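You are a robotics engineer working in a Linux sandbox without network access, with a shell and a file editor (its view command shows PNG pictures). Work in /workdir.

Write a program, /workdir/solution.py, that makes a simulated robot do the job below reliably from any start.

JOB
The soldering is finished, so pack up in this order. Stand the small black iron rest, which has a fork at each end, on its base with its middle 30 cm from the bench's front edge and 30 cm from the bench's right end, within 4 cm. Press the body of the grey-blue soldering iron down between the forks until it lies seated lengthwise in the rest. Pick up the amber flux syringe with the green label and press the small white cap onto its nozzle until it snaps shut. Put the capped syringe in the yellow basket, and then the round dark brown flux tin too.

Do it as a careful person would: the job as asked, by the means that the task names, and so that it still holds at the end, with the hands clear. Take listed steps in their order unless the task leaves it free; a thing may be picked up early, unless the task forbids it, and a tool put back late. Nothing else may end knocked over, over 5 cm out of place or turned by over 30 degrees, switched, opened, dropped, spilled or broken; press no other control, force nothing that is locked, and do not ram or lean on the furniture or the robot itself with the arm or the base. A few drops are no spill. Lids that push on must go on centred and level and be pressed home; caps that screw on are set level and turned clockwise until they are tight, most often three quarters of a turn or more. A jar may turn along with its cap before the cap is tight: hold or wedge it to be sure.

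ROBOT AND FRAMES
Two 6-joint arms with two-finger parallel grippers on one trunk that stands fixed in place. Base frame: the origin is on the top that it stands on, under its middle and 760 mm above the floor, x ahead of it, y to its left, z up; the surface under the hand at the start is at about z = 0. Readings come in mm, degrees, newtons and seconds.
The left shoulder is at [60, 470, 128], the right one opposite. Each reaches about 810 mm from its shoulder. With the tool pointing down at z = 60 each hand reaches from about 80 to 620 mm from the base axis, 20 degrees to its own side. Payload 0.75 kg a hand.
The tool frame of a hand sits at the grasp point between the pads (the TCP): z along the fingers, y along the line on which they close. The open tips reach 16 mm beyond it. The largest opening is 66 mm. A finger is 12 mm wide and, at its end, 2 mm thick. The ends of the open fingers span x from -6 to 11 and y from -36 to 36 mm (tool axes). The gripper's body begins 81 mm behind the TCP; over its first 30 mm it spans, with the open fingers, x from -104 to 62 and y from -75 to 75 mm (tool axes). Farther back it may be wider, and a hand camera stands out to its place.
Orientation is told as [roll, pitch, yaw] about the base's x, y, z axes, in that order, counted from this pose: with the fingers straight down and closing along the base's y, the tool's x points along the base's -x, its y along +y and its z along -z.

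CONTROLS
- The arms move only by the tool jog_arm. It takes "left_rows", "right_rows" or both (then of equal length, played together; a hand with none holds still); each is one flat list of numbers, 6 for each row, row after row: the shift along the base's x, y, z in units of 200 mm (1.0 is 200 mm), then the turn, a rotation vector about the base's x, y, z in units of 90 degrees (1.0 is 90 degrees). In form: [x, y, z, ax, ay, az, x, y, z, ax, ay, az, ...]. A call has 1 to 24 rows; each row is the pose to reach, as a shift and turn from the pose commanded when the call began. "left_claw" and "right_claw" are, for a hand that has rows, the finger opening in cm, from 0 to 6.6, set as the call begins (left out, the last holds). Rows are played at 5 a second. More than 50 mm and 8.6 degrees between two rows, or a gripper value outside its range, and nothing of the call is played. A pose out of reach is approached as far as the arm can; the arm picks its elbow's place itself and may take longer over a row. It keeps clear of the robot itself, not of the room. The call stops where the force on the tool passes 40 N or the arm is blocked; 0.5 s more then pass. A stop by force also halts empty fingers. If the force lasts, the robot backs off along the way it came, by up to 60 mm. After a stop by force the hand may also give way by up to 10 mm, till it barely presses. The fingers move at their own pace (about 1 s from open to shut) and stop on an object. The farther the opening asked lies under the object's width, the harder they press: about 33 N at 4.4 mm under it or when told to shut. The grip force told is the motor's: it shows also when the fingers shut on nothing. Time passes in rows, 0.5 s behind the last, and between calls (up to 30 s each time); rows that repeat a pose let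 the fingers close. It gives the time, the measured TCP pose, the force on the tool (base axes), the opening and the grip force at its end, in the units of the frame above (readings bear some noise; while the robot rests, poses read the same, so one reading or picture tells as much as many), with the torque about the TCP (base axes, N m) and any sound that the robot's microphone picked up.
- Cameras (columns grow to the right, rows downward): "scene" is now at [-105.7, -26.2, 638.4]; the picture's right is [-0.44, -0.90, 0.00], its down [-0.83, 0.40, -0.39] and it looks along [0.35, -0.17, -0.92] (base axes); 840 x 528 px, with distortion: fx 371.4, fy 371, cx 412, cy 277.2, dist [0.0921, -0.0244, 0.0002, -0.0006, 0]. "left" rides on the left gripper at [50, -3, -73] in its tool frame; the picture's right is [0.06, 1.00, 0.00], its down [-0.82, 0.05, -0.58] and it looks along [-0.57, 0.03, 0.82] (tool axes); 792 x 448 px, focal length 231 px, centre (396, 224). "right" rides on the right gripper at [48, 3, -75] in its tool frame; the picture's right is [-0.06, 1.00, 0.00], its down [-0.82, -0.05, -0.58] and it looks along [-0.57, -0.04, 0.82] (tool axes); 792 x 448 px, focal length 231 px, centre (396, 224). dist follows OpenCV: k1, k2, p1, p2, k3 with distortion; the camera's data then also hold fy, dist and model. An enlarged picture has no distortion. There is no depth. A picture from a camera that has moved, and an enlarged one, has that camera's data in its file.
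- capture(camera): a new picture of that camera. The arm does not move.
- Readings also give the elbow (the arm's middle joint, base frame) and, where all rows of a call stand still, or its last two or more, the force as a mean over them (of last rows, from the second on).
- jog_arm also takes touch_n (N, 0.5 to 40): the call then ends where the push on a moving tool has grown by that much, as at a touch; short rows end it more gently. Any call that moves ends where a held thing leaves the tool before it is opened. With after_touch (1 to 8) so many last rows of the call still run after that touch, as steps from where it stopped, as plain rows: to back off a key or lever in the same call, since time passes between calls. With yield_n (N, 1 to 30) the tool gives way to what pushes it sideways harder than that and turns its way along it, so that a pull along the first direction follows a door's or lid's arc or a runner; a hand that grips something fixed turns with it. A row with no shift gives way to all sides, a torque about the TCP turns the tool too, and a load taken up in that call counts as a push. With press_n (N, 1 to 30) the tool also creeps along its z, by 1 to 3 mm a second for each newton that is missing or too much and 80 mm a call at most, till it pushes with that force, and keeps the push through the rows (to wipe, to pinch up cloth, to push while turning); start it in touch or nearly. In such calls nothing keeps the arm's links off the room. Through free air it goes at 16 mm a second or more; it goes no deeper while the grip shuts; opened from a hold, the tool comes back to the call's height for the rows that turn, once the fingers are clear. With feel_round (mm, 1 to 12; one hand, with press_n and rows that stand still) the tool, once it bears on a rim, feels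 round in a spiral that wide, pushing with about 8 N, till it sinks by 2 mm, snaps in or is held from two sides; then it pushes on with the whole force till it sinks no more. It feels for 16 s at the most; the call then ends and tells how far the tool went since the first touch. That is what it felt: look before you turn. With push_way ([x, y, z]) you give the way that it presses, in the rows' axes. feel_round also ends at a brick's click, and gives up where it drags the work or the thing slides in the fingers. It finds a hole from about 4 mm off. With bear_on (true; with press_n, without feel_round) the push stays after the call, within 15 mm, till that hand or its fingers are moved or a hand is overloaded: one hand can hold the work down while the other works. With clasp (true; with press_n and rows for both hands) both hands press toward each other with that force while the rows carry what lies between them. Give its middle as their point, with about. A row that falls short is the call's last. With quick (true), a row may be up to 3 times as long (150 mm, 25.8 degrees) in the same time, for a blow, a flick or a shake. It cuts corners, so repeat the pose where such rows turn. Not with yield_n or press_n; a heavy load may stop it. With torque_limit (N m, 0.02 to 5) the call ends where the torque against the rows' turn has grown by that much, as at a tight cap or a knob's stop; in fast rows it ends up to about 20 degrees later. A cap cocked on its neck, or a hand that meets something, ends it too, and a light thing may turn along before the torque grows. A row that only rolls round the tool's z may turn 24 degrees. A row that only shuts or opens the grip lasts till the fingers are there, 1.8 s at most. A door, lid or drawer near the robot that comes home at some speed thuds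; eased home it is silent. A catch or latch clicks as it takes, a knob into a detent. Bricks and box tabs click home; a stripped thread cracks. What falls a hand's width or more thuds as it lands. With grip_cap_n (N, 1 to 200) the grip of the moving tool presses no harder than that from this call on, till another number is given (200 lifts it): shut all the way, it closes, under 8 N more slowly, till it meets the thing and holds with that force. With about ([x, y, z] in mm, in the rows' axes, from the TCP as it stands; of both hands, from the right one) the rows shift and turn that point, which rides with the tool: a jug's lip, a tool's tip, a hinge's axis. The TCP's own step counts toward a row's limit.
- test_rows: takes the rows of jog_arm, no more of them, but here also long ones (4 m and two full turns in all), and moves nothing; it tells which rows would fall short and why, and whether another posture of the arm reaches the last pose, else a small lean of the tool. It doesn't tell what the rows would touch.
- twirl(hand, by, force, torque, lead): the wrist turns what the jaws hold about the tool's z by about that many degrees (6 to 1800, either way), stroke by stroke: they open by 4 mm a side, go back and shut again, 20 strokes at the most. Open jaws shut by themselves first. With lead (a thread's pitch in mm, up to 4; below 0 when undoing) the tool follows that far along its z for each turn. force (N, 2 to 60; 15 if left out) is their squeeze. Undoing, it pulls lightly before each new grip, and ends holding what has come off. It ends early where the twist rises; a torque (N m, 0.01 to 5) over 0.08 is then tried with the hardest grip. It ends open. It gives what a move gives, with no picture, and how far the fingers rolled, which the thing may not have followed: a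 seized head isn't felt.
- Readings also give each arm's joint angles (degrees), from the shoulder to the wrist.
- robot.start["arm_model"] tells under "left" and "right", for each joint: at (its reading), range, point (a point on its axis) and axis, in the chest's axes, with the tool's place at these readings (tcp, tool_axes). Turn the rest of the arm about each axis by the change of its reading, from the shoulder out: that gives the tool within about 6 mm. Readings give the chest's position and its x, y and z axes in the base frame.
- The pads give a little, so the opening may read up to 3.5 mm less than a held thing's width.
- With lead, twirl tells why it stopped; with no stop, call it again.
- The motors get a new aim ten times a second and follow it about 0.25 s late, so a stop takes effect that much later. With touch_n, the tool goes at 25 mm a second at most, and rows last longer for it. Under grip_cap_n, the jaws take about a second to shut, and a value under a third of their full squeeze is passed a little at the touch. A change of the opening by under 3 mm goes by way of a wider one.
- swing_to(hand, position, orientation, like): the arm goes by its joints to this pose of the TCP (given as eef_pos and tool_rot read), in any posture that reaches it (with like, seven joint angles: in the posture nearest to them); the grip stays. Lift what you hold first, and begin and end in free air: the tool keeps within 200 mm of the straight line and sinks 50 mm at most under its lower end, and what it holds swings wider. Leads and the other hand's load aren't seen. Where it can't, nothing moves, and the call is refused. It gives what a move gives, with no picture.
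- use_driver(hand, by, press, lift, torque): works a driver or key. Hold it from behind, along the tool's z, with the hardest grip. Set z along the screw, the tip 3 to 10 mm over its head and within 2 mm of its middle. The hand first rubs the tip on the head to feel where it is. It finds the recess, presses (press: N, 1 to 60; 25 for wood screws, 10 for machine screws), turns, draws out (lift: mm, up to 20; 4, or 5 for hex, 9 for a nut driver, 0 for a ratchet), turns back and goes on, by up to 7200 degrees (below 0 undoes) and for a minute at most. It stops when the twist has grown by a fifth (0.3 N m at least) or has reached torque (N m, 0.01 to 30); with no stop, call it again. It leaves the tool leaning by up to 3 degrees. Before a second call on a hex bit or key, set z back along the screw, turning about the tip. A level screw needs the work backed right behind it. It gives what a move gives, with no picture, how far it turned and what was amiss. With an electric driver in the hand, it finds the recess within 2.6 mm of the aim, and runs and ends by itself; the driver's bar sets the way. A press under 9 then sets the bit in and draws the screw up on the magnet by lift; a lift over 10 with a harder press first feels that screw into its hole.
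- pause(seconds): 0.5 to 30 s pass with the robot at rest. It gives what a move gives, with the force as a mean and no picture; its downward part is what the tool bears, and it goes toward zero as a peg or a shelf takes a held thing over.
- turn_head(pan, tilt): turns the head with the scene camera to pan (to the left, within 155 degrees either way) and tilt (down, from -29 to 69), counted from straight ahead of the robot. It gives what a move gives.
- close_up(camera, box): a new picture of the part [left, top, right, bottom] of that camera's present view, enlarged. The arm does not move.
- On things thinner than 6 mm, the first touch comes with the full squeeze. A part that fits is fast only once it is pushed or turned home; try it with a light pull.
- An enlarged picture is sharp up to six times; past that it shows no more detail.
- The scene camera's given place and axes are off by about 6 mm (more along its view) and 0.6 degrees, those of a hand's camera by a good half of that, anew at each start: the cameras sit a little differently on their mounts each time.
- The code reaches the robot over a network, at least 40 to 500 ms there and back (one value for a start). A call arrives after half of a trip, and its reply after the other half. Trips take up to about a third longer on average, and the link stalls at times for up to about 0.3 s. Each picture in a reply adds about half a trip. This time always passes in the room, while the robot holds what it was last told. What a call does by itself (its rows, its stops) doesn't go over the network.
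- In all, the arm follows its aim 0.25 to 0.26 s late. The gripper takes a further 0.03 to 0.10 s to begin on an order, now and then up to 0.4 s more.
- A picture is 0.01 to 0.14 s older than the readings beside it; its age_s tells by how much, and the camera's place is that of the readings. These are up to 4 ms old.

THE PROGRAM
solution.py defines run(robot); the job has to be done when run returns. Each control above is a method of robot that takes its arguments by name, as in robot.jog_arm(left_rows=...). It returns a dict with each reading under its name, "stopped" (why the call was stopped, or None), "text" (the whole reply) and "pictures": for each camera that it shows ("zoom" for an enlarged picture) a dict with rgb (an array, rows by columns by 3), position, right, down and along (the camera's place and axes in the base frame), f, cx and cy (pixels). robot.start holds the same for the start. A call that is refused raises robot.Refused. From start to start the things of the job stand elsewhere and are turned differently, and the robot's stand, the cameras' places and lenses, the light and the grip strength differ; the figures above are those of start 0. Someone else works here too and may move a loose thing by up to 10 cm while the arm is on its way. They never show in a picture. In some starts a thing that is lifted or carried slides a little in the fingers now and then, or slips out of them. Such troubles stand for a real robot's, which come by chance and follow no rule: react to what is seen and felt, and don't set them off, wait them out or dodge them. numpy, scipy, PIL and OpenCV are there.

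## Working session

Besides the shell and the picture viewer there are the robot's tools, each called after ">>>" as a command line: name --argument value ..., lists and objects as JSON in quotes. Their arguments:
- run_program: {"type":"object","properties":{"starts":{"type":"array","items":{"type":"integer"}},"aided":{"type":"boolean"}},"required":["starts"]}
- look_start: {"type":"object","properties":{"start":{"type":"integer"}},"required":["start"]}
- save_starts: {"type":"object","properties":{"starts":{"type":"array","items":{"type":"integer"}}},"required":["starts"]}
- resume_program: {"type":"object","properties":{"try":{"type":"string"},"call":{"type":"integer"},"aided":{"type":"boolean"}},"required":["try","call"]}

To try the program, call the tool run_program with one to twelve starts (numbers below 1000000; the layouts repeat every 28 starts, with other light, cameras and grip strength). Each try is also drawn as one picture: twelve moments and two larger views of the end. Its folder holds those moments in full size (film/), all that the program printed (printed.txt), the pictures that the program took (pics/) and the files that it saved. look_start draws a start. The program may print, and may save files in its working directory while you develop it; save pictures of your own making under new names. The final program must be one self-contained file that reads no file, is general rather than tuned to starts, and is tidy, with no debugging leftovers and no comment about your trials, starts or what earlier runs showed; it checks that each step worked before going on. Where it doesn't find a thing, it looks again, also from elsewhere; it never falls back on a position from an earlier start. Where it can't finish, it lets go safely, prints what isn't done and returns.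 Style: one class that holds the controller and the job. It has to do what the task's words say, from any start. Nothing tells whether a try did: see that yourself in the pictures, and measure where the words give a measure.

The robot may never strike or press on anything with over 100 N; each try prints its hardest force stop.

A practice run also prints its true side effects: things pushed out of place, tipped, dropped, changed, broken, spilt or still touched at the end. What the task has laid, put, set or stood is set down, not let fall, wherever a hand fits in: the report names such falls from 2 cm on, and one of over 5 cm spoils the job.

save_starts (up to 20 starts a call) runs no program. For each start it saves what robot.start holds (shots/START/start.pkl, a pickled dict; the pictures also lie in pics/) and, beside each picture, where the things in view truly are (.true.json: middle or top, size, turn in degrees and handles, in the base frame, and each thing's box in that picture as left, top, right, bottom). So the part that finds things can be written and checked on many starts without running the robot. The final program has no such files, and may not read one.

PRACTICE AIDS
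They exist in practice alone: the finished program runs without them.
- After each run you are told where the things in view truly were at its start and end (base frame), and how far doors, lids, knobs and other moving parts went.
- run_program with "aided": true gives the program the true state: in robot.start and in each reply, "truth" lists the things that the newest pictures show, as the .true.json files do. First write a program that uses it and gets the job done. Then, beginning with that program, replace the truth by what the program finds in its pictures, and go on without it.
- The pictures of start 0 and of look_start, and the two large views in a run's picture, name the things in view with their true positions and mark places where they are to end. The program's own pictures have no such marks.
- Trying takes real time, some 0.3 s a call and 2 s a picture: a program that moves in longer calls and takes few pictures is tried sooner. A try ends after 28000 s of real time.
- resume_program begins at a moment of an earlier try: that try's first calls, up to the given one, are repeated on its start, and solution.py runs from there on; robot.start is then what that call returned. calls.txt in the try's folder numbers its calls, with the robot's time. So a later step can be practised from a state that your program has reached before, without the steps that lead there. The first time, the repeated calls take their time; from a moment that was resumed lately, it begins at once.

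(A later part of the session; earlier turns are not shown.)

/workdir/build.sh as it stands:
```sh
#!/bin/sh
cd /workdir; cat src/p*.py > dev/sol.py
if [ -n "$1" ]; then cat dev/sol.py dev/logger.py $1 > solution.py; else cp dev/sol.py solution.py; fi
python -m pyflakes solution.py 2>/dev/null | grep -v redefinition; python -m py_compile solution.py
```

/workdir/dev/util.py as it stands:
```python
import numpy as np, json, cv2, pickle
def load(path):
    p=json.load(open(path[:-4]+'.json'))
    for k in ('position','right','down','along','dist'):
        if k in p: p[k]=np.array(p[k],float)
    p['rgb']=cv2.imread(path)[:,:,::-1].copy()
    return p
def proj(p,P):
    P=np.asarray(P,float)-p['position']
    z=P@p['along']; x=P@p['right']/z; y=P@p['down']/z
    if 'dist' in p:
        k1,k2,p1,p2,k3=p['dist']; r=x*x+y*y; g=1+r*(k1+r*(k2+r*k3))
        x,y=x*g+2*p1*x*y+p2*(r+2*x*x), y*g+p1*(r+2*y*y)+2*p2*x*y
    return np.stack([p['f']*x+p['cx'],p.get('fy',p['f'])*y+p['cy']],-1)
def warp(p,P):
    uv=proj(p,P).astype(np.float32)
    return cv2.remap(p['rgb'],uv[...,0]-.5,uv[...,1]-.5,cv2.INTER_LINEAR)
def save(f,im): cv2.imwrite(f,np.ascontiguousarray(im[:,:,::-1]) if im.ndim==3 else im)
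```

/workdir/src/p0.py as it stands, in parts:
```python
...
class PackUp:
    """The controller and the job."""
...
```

```bash
cd /workdir && cat src/p6.py dev/logger.py dev/mock.py dev/off.py dev/ed.py
```

```text
    # ------------------------------------------------------------------ the rest and the iron

    def survey(self):
        """Calibrate the cameras and find the bench and the things on it."""
        self.calibrate_head()
        self.corner = self.find_corner()
        for name in LOOKS:
            self.find(name)
        self.bare = self.map_bare()
        self.survey_basket()
        self.calibrate('right')

    def survey_basket(self):
        """Map what lies on the basket, first from the head and then also from the left hand."""
        self.require('basket' in self.places, 'the basket cannot be found')
        top = self.apply(self.places['basket'], (0, 0, PILE_HEIGHT))
        detail = self.close_up(self.look_round(*SEARCH_VIEWS[0]), top, 150)
        self.basket_points = self.map_basket([detail])
        self.calibrate('left')
        self.travel('left', self.pointing_down(top + (-20, 110, 70), 105, 20))
        self.basket_points = self.map_basket([detail, self.look('left')])
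        self.park('left')

    def calibrate(self, hand):
        for yaw in (0, 40, -40):
            self.travel(hand, self.pointing_down(SHOULDER[hand] + (40, 230 * SIDE[hand], 20), yaw - 90 * SIDE[hand]))
            if self.calibrate_hand(self.capture(hand)):
                return
        self.require(False, f'the {hand} camera cannot be calibrated')

    def rest_placed(self):
        return 'rest' in self.places and norm(self.places['rest'][:3, 3] - self.apply(self.corner, REST_GOAL)) < 30

    def seated(self):
        if 'rest' not in self.places or 'iron' not in self.places:
            return False
        iron = inv(self.places['rest']) @ self.places['iron']
        return (abs(self.step_to(self.frame(IRON_SEAT), iron)) < (15, 3.5, 4, 10, 4, 4)).all()

    def place_rest(self):
        """Stand the rest at its place, turned so that the iron in it will keep away from the other things."""
        if self.rest_placed():
            return
        self.take('rest', self.grips('rest'))
        others = self.obstacles('rest', 'iron', *SIDE)
        both = self.shapes['rest'] + self.moved(self.frame(IRON_SEAT), self.shapes['iron'])
        goals = [self.frame(self.apply(self.corner, np.add(REST_GOAL, (*shift, 0))), (0, 0, self.heading(self.held('right', 'rest')) + turn))
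                 for shift in sorted(product((0, -15, 15), repeat=2), key=norm) for turn in sorted(range(-165, 181, 15), key=abs)]
        goals.sort(key=lambda goal: -self.gap(goal, both, others))
        plan = self.plan('right', 'rest', [inv(self.loads['right']['rest'])], [[goal] for goal in goals])
        self.require(plan, 'there is no room for the rest at its place')
        self.set_down('right', 'rest', plan[1])
        self.let_go('right', 'rest')
        self.require(self.rest_placed(), 'the rest has missed its place')

    def seat_iron(self):
        if self.seated():
            return
        self.place_rest()
        self.take('iron', self.grips('iron'), self.places['rest'] @ self.frame(IRON_SEAT))

        def over_seat(height):
            return self.aim('right', 'iron', self.places['rest'] @ self.frame(IRON_SEAT), height)

        self.travel('right', over_seat(30))
        for height in (18, 13):
            view = self.look('right')
            self.measure_load('iron', view)
            self.remeasure('rest', view)
            self.settle('right', over_seat(height))
        self.slide('right', over_seat(-1), 4)
        self.press('right', 14)
        self.require(self.pose('right')[2, 3] < over_seat(4)[2, 3], 'the iron has not gone down between the forks')
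        self.let_go('right', 'iron')
        self.require(self.seated(), 'the iron is not seated')

    # ------------------------------------------------------------------ the cap

    def take_syringe(self):
        """Get the syringe into the left hand, near its nozzle and aslant, so that its flange can be set down first."""
        if 'syringe' in self.loads['left']:
            return
        grip = self.pointing_down((22, 0, -4.5), 0, 30)
        if not self.loads['right']:
            self.park('right')
        if 'syringe' in self.places and self.plan('left', 'syringe', [grip], [[self.places['syringe']]], 0.8):
            self.pick('left', 'syringe', grip)
        else:
            self.take('syringe', self.grips('syringe'))
            self.hand_over('syringe', [self.frame(turn=(roll, 0, 0)) @ grip for roll in (90, -90)], WIDTH['syringe'])

    def stand_syringe(self):
        """Stand the held syringe where the right hand can come from above; give that hand's yaw for it."""
        grip = inv(self.loads['left']['syringe'])
        holder, capper = self.hand_shape(WIDTH['syringe'], self.loads['left']), self.hand_shape(WIDTH['cap'] + PLAY, {})
        obstacles = self.obstacles(*SIDE)
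        cap = self.places.get('cap', self.pose('right'))
        round_cap = np.vstack([obstacles, self.apply(self.frame((*cap[:2, 3], 0)), self.skin([self.disc((0, 20), (90, 50), (250, 50))]))])

        def options():
            for spot, yaw in product(self.spots(20, cap), range(0, 360, 15)):
                goal = self.frame(spot + (0, 0, 43), (0, 0, yaw)) @ self.frame(turn=(0, -90, 0))
                above = self.pointing_down(self.apply(goal, CAP_SEAT), yaw)
                yield (goal, yaw), [('left', goal @ grip, holder, round_cap), ('right', above, capper, obstacles),
                                    ('left', self.raised(goal @ grip, HOVER), holder, obstacles)]

        joints = self.solve('left', self.pose('left'))
        plan = self.easiest(sorted(options(), key=lambda option: norm(self.solve('left', option[0][0] @ grip) - joints)))
        self.require(plan, 'there is no room to stand the syringe')
        self.set_down('left', 'syringe', plan[0])
        return plan[1]

    def nozzle_views(self, hands):
        """Enlarged views of the nozzle, each camera placed so that it agrees with the held syringe."""
        syringe, views = self.held('left', 'syringe'), []
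        for hand in hands:
            view = self.close_up(self.look(hand), self.apply(syringe, CAP_SEAT), 32)
            seen, quality = self.fit(self.shapes['syringe'], syringe, [view], (2, 2, 2, 0, 0, 0), self.scenery('syringe'))
            self.require(quality > 0.4, f'the {hand} camera does not see the nozzle')
            views.append({**view, 'pose': syringe @ inv(seen) @ view['pose']})
        return views

    def cap_syringe(self):
        self.require('cap' in self.places or self.loads['right'], 'the cap cannot be found')
        self.take_syringe()
        yaw = self.stand_syringe()
        self.take('cap', self.grips('cap')[:24])

        def over_nozzle(height):
            seat = self.apply(self.held('left', 'syringe'), CAP_SEAT)
            return self.pointing_down(seat + (0, 0, height), yaw) @ self.frame(-self.loads['right']['cap'][:3, 3])

        self.travel('right', over_nozzle(30))
        self.look('right')
        for _ in range(4):
            self.settle('right', over_nozzle(9), 2)
            cap, quality = self.fit(self.shapes['cap'], self.held('right', 'cap'), self.nozzle_views(SIDE), (2, 2, 2, 0, 0, 0), self.scenery('cap'))
            self.require(quality > 0.4, 'the cap is not seen over the nozzle')
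            self.loads['right']['cap'] = inv(self.pose('right')) @ cap
            self.settle('right', over_nozzle(4), 1.2)
            self.slide('right', over_nozzle(-0.5), 3)
            if self.feel_round('right', 14) == 'snap':
                self.capped = True
                break
        self.require(self.capped, 'the cap has not snapped on')
        self.loads['right'].clear()
        self.shapes['syringe'] += self.moved(self.frame(CAP_SEAT, (0, 90, 0)), self.shapes['cap'])
        self.set_claw('right', WIDTH['cap'] + PLAY)
        self.slide('right', self.raised(self.pose('right'), HOVER))
        self.park('right')

    # ------------------------------------------------------------------ the basket

    def deepest(self, name, turns):
        """Of the left hand's poses with these turns, the one that brings its load lowest straight down into the basket."""
        basket, cell, half = self.places['basket'], 2, 200
        corner = basket[:3, 3] - (cell * half, cell * half, 0)
        grid = np.dstack([*np.indices((2 * half, 2 * half)) * cell, np.full((2 * half, 2 * half), RIM_HEIGHT)]) + corner
        relief = np.where(self.outside(self.shapes['hollow'][0], self.apply(inv(basket), grid)) < 0, 4.0, RIM_HEIGHT)
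        points = self.apply(basket, self.basket_points) - corner
        np.maximum.at(relief, tuple(np.round(points[:, :2] / cell).astype(int).T), points[:, 2])
        relief = cv2.dilate(relief, cv2.getStructuringElement(cv2.MORPH_ELLIPSE, (5, 5))) + 2
        free = 2 * np.argwhere(relief[::2, ::2] < RIM_HEIGHT)
        skin = self.skin(self.hand_shape(self.opening('left') + 8, self.loads['left']))
        best = (np.inf, None)
        for turn in turns:
            if self.joint_room('left', self.frame(grid[tuple(free.T)].mean(0)) @ turn) > 1:
                points = self.apply(turn, skin)
                points = points[points[:, 2] < PILE_HEIGHT]
                cells = free[:, None] + np.round(points[:, :2] / cell).astype(int)
                heights = (relief[cells[..., 0], cells[..., 1]] - points[:, 2]).max(1)
                choice = np.argmin(heights + 0.1 * cell * norm(free - free.mean(0), axis=1))
                pose = self.frame(corner + (*free[choice] * cell, heights[choice])) @ turn
                load = pose @ self.loads['left'][name]
                best = min(best, (load[2, 3] + self.lowest(load, self.shapes[name]), pose), key=lambda found: found[0])
        self.require(best[0] < RIM_HEIGHT, f'there is no room for the {name} in the basket')
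        return best[1]

    def stow(self, name):
        """Lower the left hand's load into the basket until it is borne, and let go."""
        turns = [self.pointing_down((0, 0, 0), yaw, pitch) @ self.frame(turn=(roll, 0, 0))
                 for yaw, pitch, roll in product(range(0, 360, 15), range(-40, 11, 10), (0, -10, 10))]
        if name == 'tin':
            turns = [turn for turn in turns if (turn @ self.loads['left'][name])[2, 2] > 0.1]
        pose = self.deepest(name, turns)
        lift = PILE_HEIGHT + SAFE_GAP
        self.travel('left', self.raised(pose, lift))
        view = self.look('left')
        self.measure_load(name, view)
        self.remeasure('basket', view)
        pose = self.deepest(name, [self.frame(-pose[:3, 3]) @ pose])
        self.settle('left', self.raised(pose, lift - SAFE_GAP), 2)
        self.settle('left', self.raised(pose, 40), 2)
        self.lower('left', pose)
        self.capture('left')
        self.loads['left'].clear()
        self.stowed.add(name)
        self.set_claw('left', self.opening('left') + 8)
        self.slide('left', self.raised(pose, lift))
        self.capture('left')

    def stow_syringe(self):
        self.take_syringe()
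        self.stow('syringe')
        self.park('left')

    def stow_tin(self):
        """Stow the tin pinched like a coin; fingers that span its diameter do not fit into the basket."""
        if not self.loads['left']:
            self.take('tin', self.grips('tin')[:24])
            self.hand_over('tin', [self.frame(turn=(0, 0, self.heading(inv(self.loads['right']['tin'])) + yaw))
                                   @ self.frame((8, 0, 0), (0, -90, 0)) @ self.frame(turn=(0, 0, roll))
                                   for yaw in (0, 180) for roll in (90, -90)], TIN_THICKNESS)
        self.stow('tin')
        self.park('left')

    # ------------------------------------------------------------------ the job as a whole

    def look_again(self):
        """Take the hands out of the way and find anew whatever is neither held nor stowed."""
        for hand in SIDE:
            if self.opening(hand) < 4:
                self.loads[hand].clear()
            if self.pose(hand)[2, 3] < PILE_HEIGHT:
                self.slide(hand, self.raised(self.pose(hand), 30))
            self.park(hand)
        if self.seated() and self.confirm('rest') and self.confirm('iron'):
            settled = {'rest', 'iron'}
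        else:
            settled = set()
        names = [name for name in LOOKS if name not in settled.union(self.stowed, *self.loads.values())]
        for name in names:
            self.places.pop(name, None)
        for name in names:
            self.find(name)

    def review(self):
        self.look_again()
        self.place_rest()
        self.seat_iron()

    def run(self):
        steps = {'the survey of the bench': self.survey, 'placing the rest': self.place_rest,
                 'seating the iron': self.seat_iron, 'capping the syringe': self.cap_syringe,
                 'stowing the syringe': self.stow_syringe, 'stowing the tin': self.stow_tin, 'the last check': self.review}
        for mishaps in range(MISHAPS):
            try:
                if mishaps:
                    self.look_again()
                for words, step in list(steps.items()):
                    step()
                    del steps[words]
                return
            except (RuntimeError, self.robot.Refused) as trouble:
                print(f'Trouble with {next(iter(steps))}: {trouble}')
        print('Not done:', ', '.join(steps))


import pickle, time, traceback
np.set_printoptions(suppress=True, precision=1, linewidth=200)
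TRUE = {'rest': 'soldering iron rest', 'iron': 'cordless soldering iron', 'syringe': 'flux syringe', 'tin': 'burnt flux tin', 'basket': 'yellow basket', 'cap': 'syringe cap'}


def show(p):
    return f"{p[:3, 3]} rpy{Rotation.from_matrix(p[:3, :3]).as_euler('xyz', degrees=True)}"


class Dev(PackUp):
    verbose = True

    def __init__(self, robot):
        self.log, self.truth, self.n = [], {}, 0
        super().__init__(robot)
        self.note(robot.start, 'start', {})

    def note(self, r, name, kw):
        for t in r.get('truth') or []:
            self.truth[t['name']] = t
        self.log.append(dict(name=name, kw=kw, state={k: v for k, v in self.state.items() if k not in ('pictures', 'truth', 'arm_model')}, truth=r.get('truth'),
                             pics={c: {k: v for k, v in p.items() if k != 'rgb'} for c, p in (r.get('pictures') or {}).items()},
                             mind=pickle.loads(pickle.dumps({k: getattr(self, k) for k in ('mount', 'joint_error', 'loads', 'places', 'lead', 'capped', 'stowed')}))))

    def say(self, *a):
        print(f'[{self.n} t{self.state["time"]:.0f}]', *a, file=open('dev.txt', 'a'))

    def call(self, control, **kw):
        self.n += 1
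        r = super().call(control, **kw)
        self.note(r, control, kw)
        extra = [l for l in r['text'].split('\n') if l and not l.startswith(('time', 'left_', 'right_', 'chest', 'head', 'left joints', 'right joints'))]
        if control not in ('capture', 'close_up', 'test_rows') and (extra or r['stopped']):
            self.say(control, 'TEXT', extra, r['stopped'])
        return r

    def slide(self, hand, end, *a, **k):
        start = self.pose(hand)
        r = super().slide(hand, end, *a, **k)
        if self.verbose:
            self.say('  slide', hand, self.step_to(start, end)[:3], 'left', self.step_to(self.pose(hand), end), 'F', self.state[hand + '_wrist_force'], k or '')
        return r

    def travel(self, hand, pose, *a, **k):
        super().travel(hand, pose, *a, **k)
        self.say('travel', hand, show(pose), 'q', self.solve(hand, pose).round(), 'left', self.step_to(self.pose(hand), pose))

    def set_claw(self, hand, opening, **k):
        super().set_claw(hand, opening, **k)
        self.say('claw', hand, round(opening), '->', self.opening(hand), self.state[hand + '_grasp_force'], 'at', self.pose(hand)[:3, 3])

    def register(self, view, doubt):
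        before = self.pose(view['camera'])
        r = super().register(view, doubt)
        if self.verbose or not r:
            self.say('  register', view['camera'], r, self.step_to(before, self.pose(view['camera'])))
        return r

    def fit(self, parts, pose, views, spread, screens):
        r = super().fit(parts, pose, views, spread, screens)
        name = next((n for n, s in self.shapes.items() if s is parts), '?')
        if views[0]['dist'] is None:
            t = self.truth.get(TRUE.get(name), {})
            self.say('  fit', name, [v['camera'] for v in views], show(r[0]), f'q{r[1]:.2f}', 'moved', self.step_to(pose, r[0]), *(('true', t['centre'], t['yaw'], t['tilt']) if t else ()))
        return r

    def require(self, condition, trouble):
        if not condition:
            self.say('TROUBLE', trouble)
        super().require(condition, trouble)

    def restore(self, run, n):
        log = pickle.load(open(f'/workdir/runs/{run}/log.pkl', 'rb'))
        self.__dict__.update(pickle.load(open(f'/workdir/runs/{run}/maps.pkl', 'rb')))
        self.__dict__.update(log[min(n + 1, len(log) - 1)]['mind'])
        if self.capped:
            self.shapes['syringe'] += self.moved(self.frame(CAP_SEAT, (0, 90, 0)), self.shapes['cap'])
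        self.state = {**log[n]['state'], **self.robot.start}

    def dump(self):
        pickle.dump(self.log, open('log.pkl', 'wb'))
        pickle.dump({k: getattr(self, k) for k in ('grain', 'wood', 'corner', 'bare', 'basket_points')}, open('maps.pkl', 'wb'))


def run(robot):
    J = Dev(robot)
    try:
        main(J)
    except Exception:
        J.say(traceback.format_exc()); print(traceback.format_exc().split('\n')[-2])
    J.dump()
    J.say('cpu', time.process_time())
"""kinematic dry run of the planning on true layouts"""
from off import *
import json
from multiprocessing import Pool
P0,BARE0=pickle.load(open('/workdir/dev/pile.pkl','rb'))
class M(PackUp):
    def __init__(J,s):
        super().__init__(types.SimpleNamespace(start={'left_width':66,'right_width':66},Refused=KeyboardInterrupt))
        T={}
        for c in ('scene','left','right'): T.update({x['name']:x for x in json.load(open(f'/workdir/shots/{s}/pics/000_{c}.true.json'))['things']})
        T.setdefault('burnt flux tin',dict(centre=(-102,57,5),yaw=0))
        f=lambda n,z,d=0: J.frame((*T[n]['centre'][:2],z),(0,0,T[n]['yaw']+d))
        o=np.round(np.array(T['flux syringe']['centre'])-(121,-166,9)).astype(int); J.o=o
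        J.places.update(basket=f('yellow basket',0,180),rest=f('soldering iron rest',0),iron=f('cordless soldering iron',8.5)@J.frame((-29.8,0,0)),syringe=f('flux syringe',9,180),tin=f('burnt flux tin',5),cap=J.frame(o+(220,-100,6)))
        J.corner=J.frame(o+(-60,-520,0))
        shell=J.skin(J.shapes['basket']); tw=np.array([(x,y,z) for x in range(0,165,2) for y in range(-28,-14,2) for z in (94,114)])
        J.basket_points=np.vstack([P0,tw])
        c=J.cells-o; b=(c[...,0]>-40)&(c[...,0]<335)&(c[...,1]>-500)&~((c[...,0]>235)&(c[...,1]>-10))&~((abs(c[...,0]-280)<40)&(abs(c[...,1]+370)<55))
        b&=(norm(J.cells[...,:2],axis=-1)>62)&~((J.cells[...,0]<0)&(abs(J.cells[...,1])<50))
        for h in SIDE: b&=(norm(J.cells[...,:2]-SHOULDER[h][:2],axis=-1)>115)&~((J.cells[...,0]<60)&(abs(J.cells[...,1])>410))
        J.bare=b.astype(np.uint8); J.out=[]; J.P={h:J.pointing_down(SHOULDER[h]+(40,230*SIDE[h],20),-90*SIDE[h]) for h in SIDE}; J.min=99
    def survey(J): J.park('left')
    def pose(J,h): return J.P[h]
    def follow(J,h,poses):
        r=min(J.joint_room(h,p) for p in poses)
        if r<0.2: J.out.append(f'JOINT {h} {r:.2f}')
        J.P[h]=poses[-1]
    def travel(J,h,p):
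        parts=J.hand_shape(J.opening(h),J.loads[h]); legs=J.route(h,p,parts); ob=J.obstacles(h)
        if legs:
            r=min(J.clearance(h,q,parts,ob) for l in legs for q in l)
            if r<13: J.out.append(f'ROUTE {h} {r:.0f} to {p[:3,3].round()}')
            if J.loads[h]: J.out.append(f'z{max(q[2,3] for l in legs for q in l):.0f}')
        for l in legs: J.follow(h,l)
    def set_claw(J,h,o): J.state[h+'_width']=min(o,66)
    def grasp(J,h,w): J.state[h+'_width']=w
    def press(J,*a): pass
    def feel_round(J,*a):
        J.out.append(f"cap@{J.P['right'][:2,3].round()} qr{J.solve('right',J.P['right']).round()[2:]} ql{J.solve('left',J.P['left']).round()[2:]} gap{J.clearance('right',J.P['right'],J.hand_shape(33,{}),J.obstacles('right','syringe')):.0f}"); return 'snap'
    def look(J,h): return dict(camera=h)
    def capture(J,h): return None
    def nozzle_views(J,h): return []
    def fit(J,parts,pose,*a): return pose,1
    def look_again(J): pass
    def pick(J,h,n,g):
        p=J.places[n]@g; e=(J.joint_room(h,p),J.clearance(h,p,J.hand_shape(min(WIDTH[n]+PLAY,66),{}),J.obstacles(h,n)))
        J.out.append(f'{h[0].upper()}:{n}'+(f'({e[0]:.1f},{e[1]:.0f})' if e[0]<1 or e[1]<14 else '')+('/' if p[2,2]>-.99 else '')); super().pick(h,n,g)
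    def hand_over(J,*a):
        super().hand_over(*a); J.out.append(f"over@{J.P['left'][:3,3].round()}")
    def deepest(J,n,turns):
        p=super().deepest(n,turns); L=p@J.loads['left'][n]
        if len(turns)==1: J.out.append(f"in:{(p[:3,3]-J.places['basket'][:3,3]).round()}{Rotation.from_matrix((p@J.frame(turn=(180,0,0)))[:3,:3]).as_euler('xyz',degrees=True).round()} c{L[2,3]:.0f} low{J.lowest(L,J.shapes[n]):.0f}")
        return p
    def require(J,c,t):
        if not c: J.out.append('FAIL '+t); raise SystemError
def one(s):
    cv2.setNumThreads(1); J=M(s); t=time.time()
    try: J.run()
    except SystemError: pass
    return f'{s} {J.o[:2]} {time.time()-t:.0f}s '+' '.join(J.out).replace('.]',']').replace('. ',' ').replace('  ',' ').replace('  ',' ')
if __name__=='__main__':
    for r in Pool(2).imap(one,[int(a) for a in sys.argv[1:]] or range(28)): print(r,flush=True)
import sys,glob,time,pickle,types; sys.path.insert(0,'/workdir/dev')
from util import load,save
from sol import *
np.set_printoptions(suppress=True,linewidth=200,precision=2)
def records(run):
    log=[l for l in pickle.load(open(run+'/log.pkl','rb'))]
    out=[]; F={c:iter(sorted(glob.glob(f'{run}/pics/*_{c}.png'),key=lambda f:int(f.split('/')[-1].split('_')[0]))) for c in ('scene','left','right','zoom')}
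    for i,l in enumerate(log):
        if i==0 and not glob.glob(run+'/pics/000_*'): continue
        for c in l['pics']:
            out.append(dict(l,i=i,file=next(F[c],None),cam=c if c!='zoom' else l['kw']['camera'],zoom=c=='zoom'))
    return out
def view(J,r):
    J.state.update(r['state']); return J.make_view(r['cam'],load(r['file']))
def boot(run,n=5):
    R=records(run)
    J=PackUp(types.SimpleNamespace(start=R[0]['state']))
    S=[r for r in R if r['cam']=='scene' and not r['zoom']]
    S=S[1:6] if len(S)>5 else ([S[0]]*2+S[1:])[-5:]
    it=iter(S); J.look_round=lambda *a: view(J,next(it))
    J.calibrate_head(); del J.look_round
    return J,R
def draw(J,v,items,pad=25,size=None):
    im=v['rgb'].astype(np.uint8).copy()
    P=[J.project(v,J.outline(p,T,v,v.get('screens',[]))[0]) for p,T in items]; A=np.vstack(P+[J.project(v,items[0][1][:3,3])[None]])
    lo=np.clip(A.min(0)-pad,0,np.array(im.shape[1::-1])-20).astype(int); hi=np.maximum(A.max(0)+pad,lo+20).astype(int)
    im=im[lo[1]:hi[1],lo[0]:hi[0]]; size=size or 380; s=size/max(im.shape[:2]); im=cv2.resize(im,None,fx=s,fy=s,interpolation=cv2.INTER_CUBIC)
    for p,c in zip(P,[(0,255,0),(255,0,255),(0,255,255),(255,0,0)]):
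        for u,w in (p-lo+.5)*s-.5: cv2.circle(im,(int(round(u)),int(round(w))),1,c,-1)
    o=np.zeros((size,size,3),np.uint8); o[:im.shape[0],:im.shape[1]]=im[:size,:size]; return o
def tile(ims,cols=4,f='pics/a.jpg'):
    ims=list(ims)+[ims[0]*0]*(-len(ims)%cols); save(f,np.vstack([np.hstack(ims[i:i+cols]) for i in range(0,len(ims),cols)]))
def at(run,n):
    """controller as it was right after call n of a Dev run (mind as of the next call), and that call's view"""
    run=run if run.startswith('/') else glob.glob(f'/workdir/runs/{run}')[0]
    log=pickle.load(open(run+'/log.pkl','rb')); J=PackUp(types.SimpleNamespace(start=log[n]['state']))
    J.__dict__.update(pickle.load(open(run+'/maps.pkl','rb'))); J.__dict__.update(log[min(n+1,len(log)-1)]['mind']); J.before=log[n]['mind']; J.log=log
    r=[r for r in records(run) if r['i']==n]
    return J,(J.make_view(r[0]['cam'],load(r[0]['file'])) if r else None)
def show(p): return f"{p[:3, 3].round(1)} rpy{Rotation.from_matrix(p[:3, :3]).as_euler('xyz', degrees=True).round(1)}"
def sub(f, *pairs):
    s = open(f).read()
    for a, b in pairs:
        assert s.count(a) == 1, (f, a, s.count(a))
        s = s.replace(a, b)
    open(f, 'w').write(s)
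def method(f, name, text):
    """replace a whole method (with its decorator) by text"""
    import re
    s = open(f).read()
    m = re.search(r'(    @staticmethod\n)?    def ' + name + r'\(.*?\n(?=\n    (def |@|# -)|\Z|\n\Z|\n\ndef )', s, re.S)
    assert m, name
    text = text.strip('\n')
    s = s[:m.start()] + (text + '\n' + s[m.end():] if text else s[m.end() + 1:])
    open(f, 'w').write(s)
```

View /workdir/start0/pics/000_scene.png

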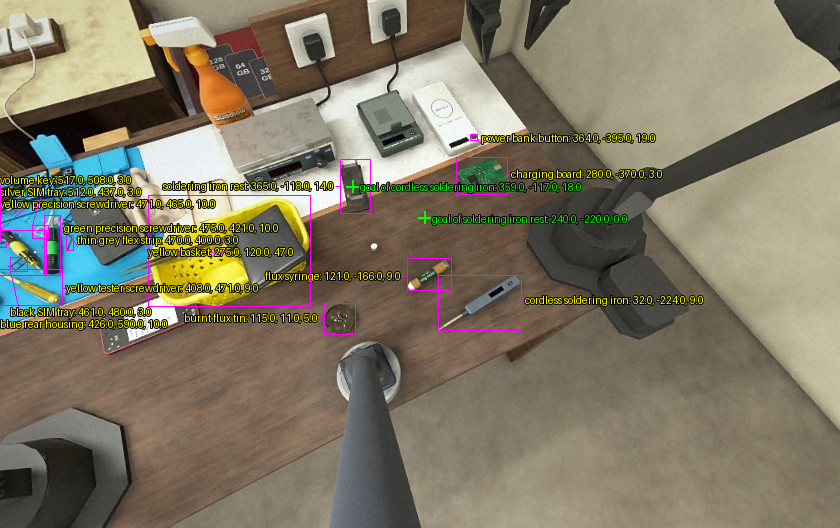

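```bash
cd /workdir && cat > src/p7.py <<'E'


def run(robot):
    PackUp(robot).run()
E
cat > dev/full.py <<'E'


def main(J):
    J.run()
E
./build.sh dev/full.py
```

```text
(no output)
```

>>> run_program --starts '[0]' --aided true

```text
start 0: the program ran to its end; ended at 528 s after 244 calls; force stops 0; side effects: long tweezers tipped; picture: runs/018_start0/film.png
truly, at the start (base frame, mm): soldering iron rest middle [365.0, -118.0, 14.0], turned 167.0 degrees; cordless soldering iron middle [32.0, -224.0, 9.0], turned 97.0 degrees; iron rest top [359.0, -117.0, 18.0], turned 167.0 degrees; flux syringe middle [121.0, -166.0, 9.0], turned -81.0 degrees; yellow basket middle [275.0, 120.0, 47.0], turned -90.0 degrees; burnt flux tin middle [115.0, 11.0, 5.0], turned -12.0 degrees; yellow tester screwdriver middle [408.0, 471.0, 9.0], turned 40.0 degrees; green precision screwdriver middle [475.0, 421.0, 10.0], turned -6.0 degrees; power bank button middle [364.0, -395.0, 19.0], slid to -0.0 (shut 0.0, open 2.0); charging board middle [280.0, -370.0, 3.0], turned -90.0 degrees; yellow precision screwdriver middle [471.0, 465.0, 10.0], turned -156.0 degrees; black SIM tray middle [461.0, 480.0, 3.0], turned 118.0 degrees; thin grey flex strip middle [470.0, 400.0, 3.0], turned -16.0 degrees; blue rear housing middle [426.0, 590.0, 10.0], turned 48.0 degrees; silver SIM tray middle [512.0, 437.0, 3.0], turned -134.0 degrees; volume key middle [517.0, 508.0, 3.0], turned 86.0 degrees
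truly, at the end (base frame, mm): soldering iron rest middle [233.0, -221.0, 14.0], turned -162.0 degrees; repair bench top [294.0, 117.0, 0.0], turned -90.0 degrees; cordless soldering iron middle [225.0, -224.0, 27.0], turned -163.0 degrees; iron rest top [227.0, -222.0, 18.0], turned -162.0 degrees; flux syringe middle [220.0, 197.0, 46.0], turned 159.0 degrees; yellow basket middle [260.0, 128.0, 47.0], turned -80.0 degrees; burnt flux tin middle [255.0, 186.0, 30.0], turned 36.0 degrees; syringe cap middle [201.0, 204.0, 91.0], turned -111.0 degrees; red opened phone middle [260.0, 300.0, 4.0], turned 0.0 degrees; charging board middle [280.0, -370.0, 3.0], turned -90.0 degrees; power bank button middle [364.0, -395.0, 19.0], slid to -0.0 (shut 0.0, open 2.0); soldering iron power button middle [290.0, -204.0, 36.0], slid to -0.0 (shut 0.0, open 2.0); long tweezers middle [287.0, 178.0, 55.0], turned -88.0 degrees; dark rubber block middle [262.0, 123.0, 101.0], turned -76.0 degrees; yellow tester screwdriver middle [408.0, 471.0, 9.0], turned 40.0 degrees; charger power button middle [427.0, -282.0, 25.0], slid to -0.0 (shut 0.0, open 2.0)
truly, parts that move: power bank button slides from 0 (shut) to 2 (open) mm: -0 at the start, -0 to -0 on the way, -0 at the end; charger power button slides from 0 (shut) to 2 (open) mm: -0 at the start, -0 to -0 on the way, -0 at the end; soldering iron power button slides from 0 (shut) to 2 (open) mm: -0 at the start, -0 to -0 on the way, -0 at the end; hot plate dial turns from -50 (shut) to 50 (open) degrees: -50 at the start, -50 to -50 on the way, -50 at the end; charger lid turns from 0 (shut) to 105 (open) degrees: -0 at the start, -0 to -0 on the way, -0 at the end; hot plate power button slides from 0 (shut) to 2 (open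) mm: -0 at the start, -0 to -0 on the way, -0 at the end
```

```bash
cd /workdir; grep -v -e '  slide' -e register runs/018_start0/dev.txt | cut -c1-210 | head -150; cat runs/018_start0/printed.txt
```

```text
[12 t12]   fit basket ['scene'] [274.6 118.6   0. ] rpy[ 0.   0.  89.7] q0.56 moved [-0.7  0.5  0.   0.   0.  -1.3] true [275.0, 120.0, 47.0] -90.0 0
[12 t12]   fit basket ['scene'] [274.7 118.3   0. ] rpy[  0.    0.  -90.4] q0.56 moved [-0.6  0.2  0.   0.   0.  -1.4] true [275.0, 120.0, 47.0] -90.0 0
[14 t12]   fit syringe ['scene'] [ 121.8 -167.3    9. ] rpy[ 0.   0.  98.8] q0.54 moved [-0.1 -0.2  0.   0.   0.   0.1] true [121.0, -166.0, 9.0] -81.0 90
[14 t12]   fit syringe ['scene'] [ 121.8 -167.4    9. ] rpy[  0.    0.  -80.9] q0.43 moved [-0.1 -0.2  0.   0.   0.   0.4] true [121.0, -166.0, 9.0] -81.0 90
[16 t12]   fit rest ['scene'] [ 366.5 -119.9    0. ] rpy[  0.    0.  167.4] q0.77 moved [0.4 0.3 0.  0.  0.  0.1] true [365.0, -118.0, 14.0] 167.0 0
[16 t12]   fit rest ['scene'] [ 370.3 -120.7    0. ] rpy[  0.    0.  -12.6] q0.58 moved [ 4.1 -0.5  0.   0.   0.   0.1] true [365.0, -118.0, 14.0] 167.0 0
[18 t12]   fit iron ['scene'] [  37.1 -256.2    8.5] rpy[ 0.  0. 97.] q0.75 moved [-0.7 -1.1  0.   0.   0.  -0.5] true [32.0, -224.0, 9.0] 97.0 0
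[18 t12]   fit iron ['scene'] [  36.8 -254.5    8.5] rpy[  0.    0.  -82.9] q0.56 moved [-1.   0.6  0.   0.   0.  -0.4] true [32.0, -224.0, 9.0] 97.0 0
[20 t12]   fit tin ['scene'] [116.4   9.5   5. ] rpy[  0.   0. 180.] q0.84 moved [ 0.4 -0.5  0.   0.   0.   0. ] true [115.0, 11.0, 5.0] -12.0 0
[20 t12]   fit tin ['scene'] [116.4   9.5   5. ] rpy[ 0.  0. -0.] q0.84 moved [ 0.4 -0.5  0.   0.   0.   0. ] true [115.0, 11.0, 5.0] -12.0 0
[22 t12]   fit cap ['scene'] [ 221.7 -101.5    6. ] rpy[  0.   0. 180.] q0.77 moved [-1.2  0.   0.   0.   0.   0. ]
[22 t12]   fit cap ['scene'] [ 221.7 -101.5    6. ] rpy[ 0.  0. -0.] q0.77 moved [-1.2  0.   0.   0.   0.   0. ]
[26 t32] travel left [100.  240.  148.2] rpy[180.   0.  90.] q [ 80. -22. 124.  -0.  78. -10.] left [ 1.3  0.4 -2.4  0.4 -0.3  0. ]
[27 t32]   fit ? ['left'] [ 94.1 246.5 147.4] rpy[-179.7    0.4   90. ] q0.70 moved [-4.6  6.9 -3.2  0.   0.   0. ]
[27 t32]   fit ? ['left'] [ 94.3 246.3 147.9] rpy[-179.7    0.5   89.7] q0.81 moved [ 0.2 -0.1  0.5 -0.1  0.  -0.3]
[28 t36] travel left [254.6 228.6 184. ] rpy[180.  20. 105.] q [ 44. -21. 119.  11.  65. -34.] left [ 1.8  0.6  2.3 -0.3 -0.9  0.1]
[30 t40] travel left [230.  360.  178.2] rpy[180.   0. 147.] q [ 33. -29. 124.  -0.  85.  -0.] left [-1.5 -1.1 -2.9 -0.6  0.5  0.2]
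[31 t45] travel right [ 100.  -240.   148.2] rpy[180.   0. -90.] q [ 80. -22. 124.   0.  78. -10.] left [-0.1  0.2  0.1  0.3 -0.8  0.5]
[32 t45]   fit ? ['right'] [ 103.2 -240.8  152.3] rpy[179.2  -0.3 -90.5] q0.92 moved [ 3.  -0.6  4.1  0.   0.   0. ]
[32 t45]   fit ? ['right'] [ 103.1 -240.7  152. ] rpy[179.2  -0.3 -90.5] q0.92 moved [-0.1  0.1 -0.3 -0.  -0.  -0. ]
[33 t47] claw right 64 -> 65.9 0.2 at [  95.2 -242.6  151.7]
[34 t52] travel right [ 368.5 -120.4   45.8] rpy[180.    0.  167.4] q [48. 27. 84.  0. 69. 61.] left [ 1.2 -0.4 -0.3  0.3  0.9 -0.7]
[35 t52]   fit rest ['right'] [ 367.9 -122.6    5.7] rpy[ -0.   -0.1 167.2] q0.70 moved [ 1.4 -2.7  5.7  0.1  0.1 -0.1] true [365.0, -118.0, 14.0] 167.0 0
[37 t55]   fit rest ['right'] [ 368.5 -122.8    6. ] rpy[ -0.1  -0.2 167.3] q0.71 moved [ 0.5 -0.1  0.3  0.   0.1  0. ] true [365.0, -118.0, 14.0] 167.0 0
[42 t66] claw right 0 -> 43.5 32.6 at [ 369.  -124.6    6.8]
[44 t68]   fit rest ['right'] [ 367.  -125.7   32.2] rpy[  0.5  -0.6 167.6] q0.72 moved [-1.  -2.4  0.5  0.1  0.2  0.1] true [364.0, -122.0, 40.0] 168.0 1
[45 t73] travel right [ 236.1 -221.8   25.3] rpy[-179.6    0.  -162.4] q [ 55.   2. 126.  -0.  53.  37.] left [ 1.   0.4 -1.8 -0.1 -0.3  0.4]
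[46 t73]   fit rest ['right'] [ 233.6 -222.1   23.7] rpy[  -0.1   -1.  -162.6] q0.66 moved [ 0.2 -0.1  0.3 -0.1  0.1  0. ] true [232.0, -220.0, 38.0] -162.0 0
[51 t83] claw right 64 -> 64.5 0.1 at [ 235.7 -220.5    0.1]
[53 t86]   fit rest ['right'] [ 234.1 -222.     0.2] rpy[  -0.1    0.1 -162.5] q0.73 moved [-0.5  1.   0.3  0.1  0.  -0. ] true [233.0, -221.0, 14.0] -162.0 0
[54 t88] claw right 40 -> 40.5 0.1 at [ 235.8 -218.5   46.6]
[55 t93] travel right [  36.  -247.2   48. ] rpy[180.   0. -83.] q [ 96. -15. 139.   0.  56.  -1.] left [ 1.  -0.7  0.2  0.3 -0.5  0.3]
[56 t93]   fit iron ['right'] [  37.  -254.1    6.9] rpy[ 0.   0.1 97. ] q0.84 moved [-0.1  2.1 -1.6 -0.1  0.  -0. ] true [32.0, -224.0, 9.0] 97.0 0
[58 t96]   fit iron ['right'] [  36.7 -253.4    6.7] rpy[ 0.   0.3 97. ] q0.83 moved [-0.3  0.6 -0.1 -0.1 -0.   0. ] true [32.0, -224.0, 9.0] 97.0 0
[60 t101] claw right 0 -> 19.0 32.8 at [  36.3 -245.8   -0. ]
[62 t103]   fit iron ['right'] [  36.6 -252.1   35.4] rpy[ 0.6  1.  96.8] q0.83 moved [ 0.4  1.5 -0.4  0.1  0.2 -0.2] true [32.0, -224.0, 38.0] 97.0 1
[65 t113] travel right [ 246.3 -218.3   50.3] rpy[-179.5   -0.5   17.7] q [  54.   -1.  124.    0.   57. -144.] left [ 0.6  1.   2.   0.6 -0.5 -0. ]
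[66 t113]   fit iron ['right'] [ 252.7 -218.1   50.7] rpy[   0.9   -1.7 -162.4] q0.85 moved [-2.4  0.3 -1.1 -0.2  0.3  0. ] true [227.0, -225.0, 55.0] -162.0 2
[66 t113]   fit rest ['right'] [ 233.9 -222.3   -0.1] rpy[   0.1    0.  -162.4] q0.79 moved [-0.2 -0.3 -0.3 -0.3  0.   0.1] true [233.0, -221.0, 14.0] -162.0 0
[68 t116]   fit iron ['right'] [ 251.2 -217.2   44.6] rpy[  -0.2    0.1 -162.3] q0.83 moved [-0.7 -0.4 -0.   0.2  0.   0.1] true [226.0, -224.0, 48.0] -162.0 0
[68 t116]   fit rest ['right'] [ 234.  -222.4    0.5] rpy[   0.4    0.  -162.6] q0.83 moved [ 0.1 -0.1  0.6 -0.2 -0.  -0.2] true [233.0, -221.0, 14.0] -162.0 0
[74 t129] claw right 40 -> 40.0 0.1 at [ 247.9 -219.    17.9]
[76 t132]   fit iron ['right'] [ 253.1 -216.9   23.4] rpy[   0.6   -0.1 -163.1] q0.72 moved [ 2.3  0.5  0.4  0.1 -0.1 -0.1] true [225.0, -224.0, 27.0] -163.0 0
[78 t140] travel right [ 230.  -360.   178.2] rpy[-180.    0. -147.] q [ 33. -29. 124.   0.  85.  -0.] left [ 1.3 -1.6  0.   1.2 -1.8 -0.1]
[79 t142] claw left 38 -> 37.9 0.1 at [229.4 363.4 181.3]
[82 t152] travel left [ 118.4 -145.5   49.5] rpy[180.   30.   98.8] q [85. 37. 71. -3. 42.  6.] left [ 0.6  0.6 -1.4  0.1 -0.   0.2]
[83 t152]   fit syringe ['left'] [ 122.  -167.2    8.6] rpy[-0.   0.1 98.7] q0.80 moved [ 0.2  0.1 -0.4 -0.1 -0.  -0.1] true [121.0, -166.0, 9.0] -81.0 90
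[85 t156]   fit syringe ['left'] [ 122.  -167.2    8.6] rpy[-0.   0.1 98.7] q0.79 moved [ 0. -0. -0. -0. -0. -0.] true [121.0, -166.0, 9.0] -81.0 90
[87 t160] claw left 0 -> 15.7 33.4 at [ 118.4 -145.8    2.5]
[89 t163]   fit syringe ['left'] [ 121.9 -168.4   36.4] rpy[ 1.1  0.9 99.3] q0.68 moved [ 0.1 -2.  -0.8 -0.8  0.9  0.3] true [121.0, -166.0, 37.0] -98.0 91
[92 t178] travel left [  12.5 -199.2   91.8] rpy[-179.3  -60.6 -121.7] q [84. 39. 76. 74. 33. 88.] left [-0.3 -0.2  4.2 -1.5  0.8 -0.1]
[93 t178]   fit syringe ['left'] [  19.4 -195.3   61.8] rpy[   9.7  -87.6 -127.9] q0.66 moved [-0.6  0.  -1.6  0.2 -0.4  0.6] true [19.0, -192.0, 64.0] -120.0 2
[99 t191] claw right 33 -> 33.0 0.0 at [ 227.5 -360.5  179.4]
[100 t195] travel right [ 221.7 -101.5   48.5] rpy[180.   0. 180.] q [ 66.  15. 102.   0.  63.  66.] left [-2.  -1.1  0.3  0.6  0.6  0. ]
[101 t195]   fit cap ['right'] [ 220.9 -101.2    6.8] rpy[ -0.   0. 180.] q0.86 moved [-0.8  0.3  0.8  0.  -0.   0. ] true [220.0, -100.0, 6.0] -90.0 0
[103 t198]   fit cap ['right'] [ 221.2 -101.2    6.8] rpy[ -0.1   0.1 180. ] q0.79 moved [ 0.3  0.  -0.   0.1 -0.1 -0. ] true [220.0, -100.0, 6.0] -90.0 0
[105 t203] claw right 0 -> 11.3 32.8 at [ 221.1 -102.     3. ]
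[107 t205]   fit cap ['right'] [ 223.3 -103.2   34. ] rpy[ -0.1  -0.1 179.9] q0.74 moved [ 1.4 -1.7 -2.5  0.   0.   0. ] true [221.0, -102.0, 36.0] -90.0 0
[110 t217] travel right [  15.2 -196.4  118.5] rpy[ 180.    0. -120.] q [ 99. -12. 121.   0.  71.  39.] left [ 1.1  1.8 -0.5 -0.1 -0.2  0.3]
[114 t220]   fit syringe ['right'] [  18.6 -193.    41.7] rpy[-35.3 -89.6 -83.8] q0.73 moved [1.8 2.  0.9 0.  0.  0. ] true [17.0, -192.0, 43.0] -121.0 0
[116 t220]   fit syringe ['left'] [  17.1 -195.5   40.4] rpy[-35.3 -89.6 -83.8] q0.79 moved [ 0.3 -0.5 -0.3  0.   0.   0. ] true [17.0, -192.0, 43.0] -121.0 0
[116 t220]   fit cap ['right', 'left'] [  14.3 -199.    98.6] rpy[  -0.1   -0.1 -120. ] q0.73 moved [-2.5 -2.8 -0.2  0.   0.   0. ] true [15.0, -196.0, 100.0] -30.0 0
[118 t226] jog_arm TEXT ['heard: snap'] None
[119 t243] jog_arm TEXT ['the right tool went since the first touch: [-1.6, 0.4, -1.9]'] None
[120 t245] jog_arm TEXT ['heard: pop'] None
[123 t247]   fit syringe ['right'] [  18.8 -191.6   41.4] rpy[  -6.6  -89.7 -112.2] q0.64 moved [ 2.7  3.8 -0.3  0.   0.   0. ] true [17.0, -191.0, 43.0] -120.0 3
[125 t247]   fit syringe ['left'] [  16.5 -194.8   42. ] rpy[  -6.6  -89.7 -112.2] q0.88 moved [0.5 0.6 0.3 0.  0.  0. ] true [17.0, -191.0, 43.0] -120.0 3
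[125 t247]   fit cap ['right', 'left'] [  15.2 -195.   101.1] rpy[   0.1    0.7 -119.8] q0.87 moved [-0.5 -1.1  1.7  0.   0.   0. ] true [16.0, -191.0, 103.0] -30.0 2
[130 t259] jog_arm TEXT ['the right tool went since the first touch: [0.0, -0.6, -1.0]', 'heard: snap', 'stopped in row 5 (right hand): it sank and bears again, or is held from two sides; the commanded pose is 
[131 t261] claw right 33 -> 33.5 0.0 at [  17.7 -193.4   87.9]
[135 t272] travel right [ 230.  -360.   178.2] rpy[-180.    0. -147.] q [ 33. -29. 124.   0.  85.  -0.] left [-0.6 -0.9 -0.9 -0.3  0.2 -0. ]
[139 t297] travel left [238.6 194.6 199.9] rpy[180. -30. 150.] q [ 50.  14.  80.  11. 114.  22.] left [-0.7 -1.  -1.3 -0.1  0.1 -0. ]
[140 t297]   fit syringe ['left'] [244.1 185.4 185. ] rpy[  5.1 -59.  145.8] q0.65 moved [ 0.3 -0.9  3.2 -0.7 -1.   0. ] true [243.0, 186.0, 184.0] 150.0 32
[140 t297]   fit basket ['left'] [274.6 118.7   0. ] rpy[-0.  -0.  89.1] q0.89 moved [-0.   0.   0.   0.  -0.  -0.6] true [275.0, 120.0, 47.0] -90.0 0
[152 t322] claw left 24 -> 23.7 0.0 at [237.7 193.7  71.2]
[155 t330] travel left [230.  360.  178.2] rpy[180.   0. 147.] q [ 33. -29. 124.  -0.  85.  -0.] left [ 0.6 -0.9  2.4 -0.6 -0.8 -0.1]
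[156 t338] claw left 73 -> 65.9 0.0 at [229.2 362.1 175.2]
[159 t347] travel left [116.4   9.5  47. ] rpy[180.   0.  30.] q [ 83.  26.  85.  -0.  69. -67.] left [ 1.1 -1.5  1.1 -0.2 -0.   0.5]
[160 t347]   fit tin ['left'] [116.6  10.5   4.8] rpy[-0.1  0.2 -0. ] q0.76 moved [ 0.2  1.  -0.2 -0.1  0.2  0. ] true [115.0, 11.0, 5.0] -12.0 0
[162 t350]   fit tin ['left'] [116.7  10.6   5.1] rpy[-0.2  0.3 -0. ] q0.74 moved [ 0.2  0.1  0.2 -0.1  0.1 -0. ] true [115.0, 11.0, 5.0] -12.0 0
[167 t361] claw left 0 -> 51.5 32.7 at [116.2  10.4   3.4]
[169 t363]   fit tin ['left'] [116.7   8.5  34.4] rpy[ 0.9 -2.5  0.5] q0.84 moved [-0.3 -1.5 -1.1  1.2 -2.7  0.4] true [116.0, 10.0, 36.0] -12.0 0
[170 t366] travel left [114.8 -43.7  29.4] rpy[-179.7    3.1   29.7] q [ 83.  37.  70.   3.  72. -68.] left [ 1.4 -0.6  1.2 -0.2 -0.  -0.2]
[171 t366]   fit tin ['left'] [113.7 -44.8  29.3] rpy[ 0.6 -0.2  0.3] q0.84 moved [ 0.   0.   0.1  0.4 -0.2  0.1] true [113.0, -43.0, 30.0] -12.0 2
[176 t377] claw left 73 -> 65.9 0.1 at [117.9 -43.2   3.5]
[178 t380]   fit tin ['left'] [118.7 -44.5   3.5] rpy[-0.2  0.1 -0.2] q0.74 moved [ 1.1 -0.4 -0.7 -0.   0.1 -0. ] true [117.0, -43.0, 5.0] -13.0 0
[181 t390] travel left [230.  360.  178.2] rpy[180.   0. 147.] q [ 33. -29. 124.  -0.  85.  -0.] left [-1.2 -1.3  0.5 -0.9 -0.7  0.1]
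[182 t392] claw right 73 -> 65.9 0.0 at [ 233.3 -357.4  179.8]
[184 t400] travel right [118.7 -44.5  45.5] rpy[179.9   0.1  14.8] q [  83.   20.   96.    0.   65. -112.] left [ 3.3  1.4  0.9  0.8 -1.   0.5]
[185 t400]   fit tin ['right'] [116.5 -44.2   2.1] rpy[-0.   0.1 -0.2] q0.73 moved [-2.3  0.3 -1.4  0.1  0.  -0. ] true [117.0, -43.0, 5.0] -13.0 0
[187 t403]   fit tin ['right'] [116.9 -44.1   2.2] rpy[ 0.   0.1 -0.2] q0.73 moved [ 0.4  0.1  0.1  0.1 -0.  -0. ] true [117.0, -43.0, 5.0] -13.0 0
[189 t408] claw right 0 -> 50.8 32.6 at [116.7 -45.8  -0.3]
[191 t411]   fit tin ['right'] [118.  -45.5  30.9] rpy[-0.  -0.9 -0. ] q0.84 moved [ 0.9 -0.8  1.2  0.4 -0.9  0.1] true [118.0, -44.0, 33.0] -13.0 0
[192 t414] claw left 30 -> 30.0 0.1 at [229.4 363.2 177. ]
[195 t423] travel right [ 15. 130.  60.] rpy[-180.    45.5  -30. ] q [ 81.  42.  66.  49.  63. -90.] left [ 0.7  2.1  0.3  0.6 -0.4  0.2]
[196 t423]   fit tin ['right'] [ 13.5 124.1  60.3] rpy[-16.   44.8 -52.3] q0.86 moved [-0.3  0.2  0.2  1.4  1.7 -0.6] true [15.0, 124.0, 60.0] -67.0 46
[201 t442] travel left [-17.4 142.9  99. ] rpy[-137.    -0.6 -120.6] q [ 129.    2.  122.  -46.   71. -150.] left [ 1.2  0.1  1.1 -0.3 -0.2  0.3]
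[204 t447] claw left 0 -> 9.0 32.6 at [ 11.  125.8  62.4]
[205 t449] claw right 73 -> 65.8 0.0 at [ 10.7 125.4  52.6]
[209 t461] travel right [ 230.  -360.   178.2] rpy[-180.    0. -147.] q [ 33. -29. 124.   0.  85.  -0.] left [-0.6  0.6 -1.7  0.7 -0.4 -0. ]
[213 t477] travel left [258.6 182.7 179.8] rpy[-170.  -10.   30.] q [ 62.   5.  91. -10.  94. -87.] left [-0.5 -0.3 -0.3  0.1 -0.  -0.1]
[214 t477]   fit tin ['left'] [254.7 181.2 170.2] rpy[-71.1  64.8  48.4] q0.63 moved [-2.   1.3 -1.1 -2.2 -0.3 -0.8] true [252.0, 183.0, 169.0] 45.0 80
[214 t477]   fit basket ['left'] [275.4 118.5  -2.7] rpy[-0.   0.2 89.8] q0.84 moved [ 0.9 -0.1 -2.7 -0.2 -0.   0.7] true [275.0, 120.0, 47.0] -90.0 0
[226 t502] claw left 17 -> 16.8 0.0 at [259.5 186.5  48.1]
[230 t514] travel left [230.  360.  178.2] rpy[180.   0. 147.] q [ 33. -29. 124.  -0.  85.  -0.] left [-0.3  0.5  0.5 -0.9 -0.6  0.1]
[231 t516] travel right [ 230.  -360.   178.2] rpy[-180.    0. -147.] q [ 33. -29. 124.   0.  85.  -0.] left [-1.1 -1.6 -1.  -0.4  0.5  0.3]
[232 t518] travel left [230.  360.  178.2] rpy[180.   0. 147.] q [ 33. -29. 124.  -0.  85.  -0.] left [-0.9 -0.4 -0.   0.   0.4  0.1]
[234 t518]   fit rest ['scene'] [ 234.2 -222.3    0.5] rpy[   0.4    0.  -162.5] q0.81 moved [ 0.1  0.1 -0.  -0.   0.   0.1] true [233.0, -221.0, 14.0] -162.0 0
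[236 t518]   fit iron ['scene'] [ 257.  -217.4   23.4] rpy[   0.6   -0.1 -162.9] q0.82 moved [ 3.8 -0.5  0.  -0.   0.   0.1] true [225.0, -224.0, 27.0] -163.0 0
[238 t518]   fit basket ['scene'] [254.6 125.7   0. ] rpy[ 0.   0.  99.7] q0.56 moved [ 3.2  0.7  0.   0.   0.  -0.4] true [260.0, 128.0, 47.0] -80.0 0
[238 t518]   fit basket ['scene'] [254.6 125.6   0. ] rpy[  0.    0.  -80.3] q0.56 moved [ 3.2  0.6  0.   0.   0.  -0.4] true [260.0, 128.0, 47.0] -80.0 0
[242 t524]   fit cap ['scene'] [ 348.4 -475.8    6. ] rpy[  0.   0. 180.] q0.10 moved [-4.  -4.1  0.   0.   0.   0. ] true [201.0, 204.0, 91.0] -111.0 24
[242 t524]   fit cap ['scene'] [ 347.8 -474.5    6. ] rpy[ 0.  0. -0.] q0.09 moved [-4.6 -2.8  0.   0.   0.   0. ] true [201.0, 204.0, 91.0] -111.0 24
[244 t527] cpu 65.31823469
```

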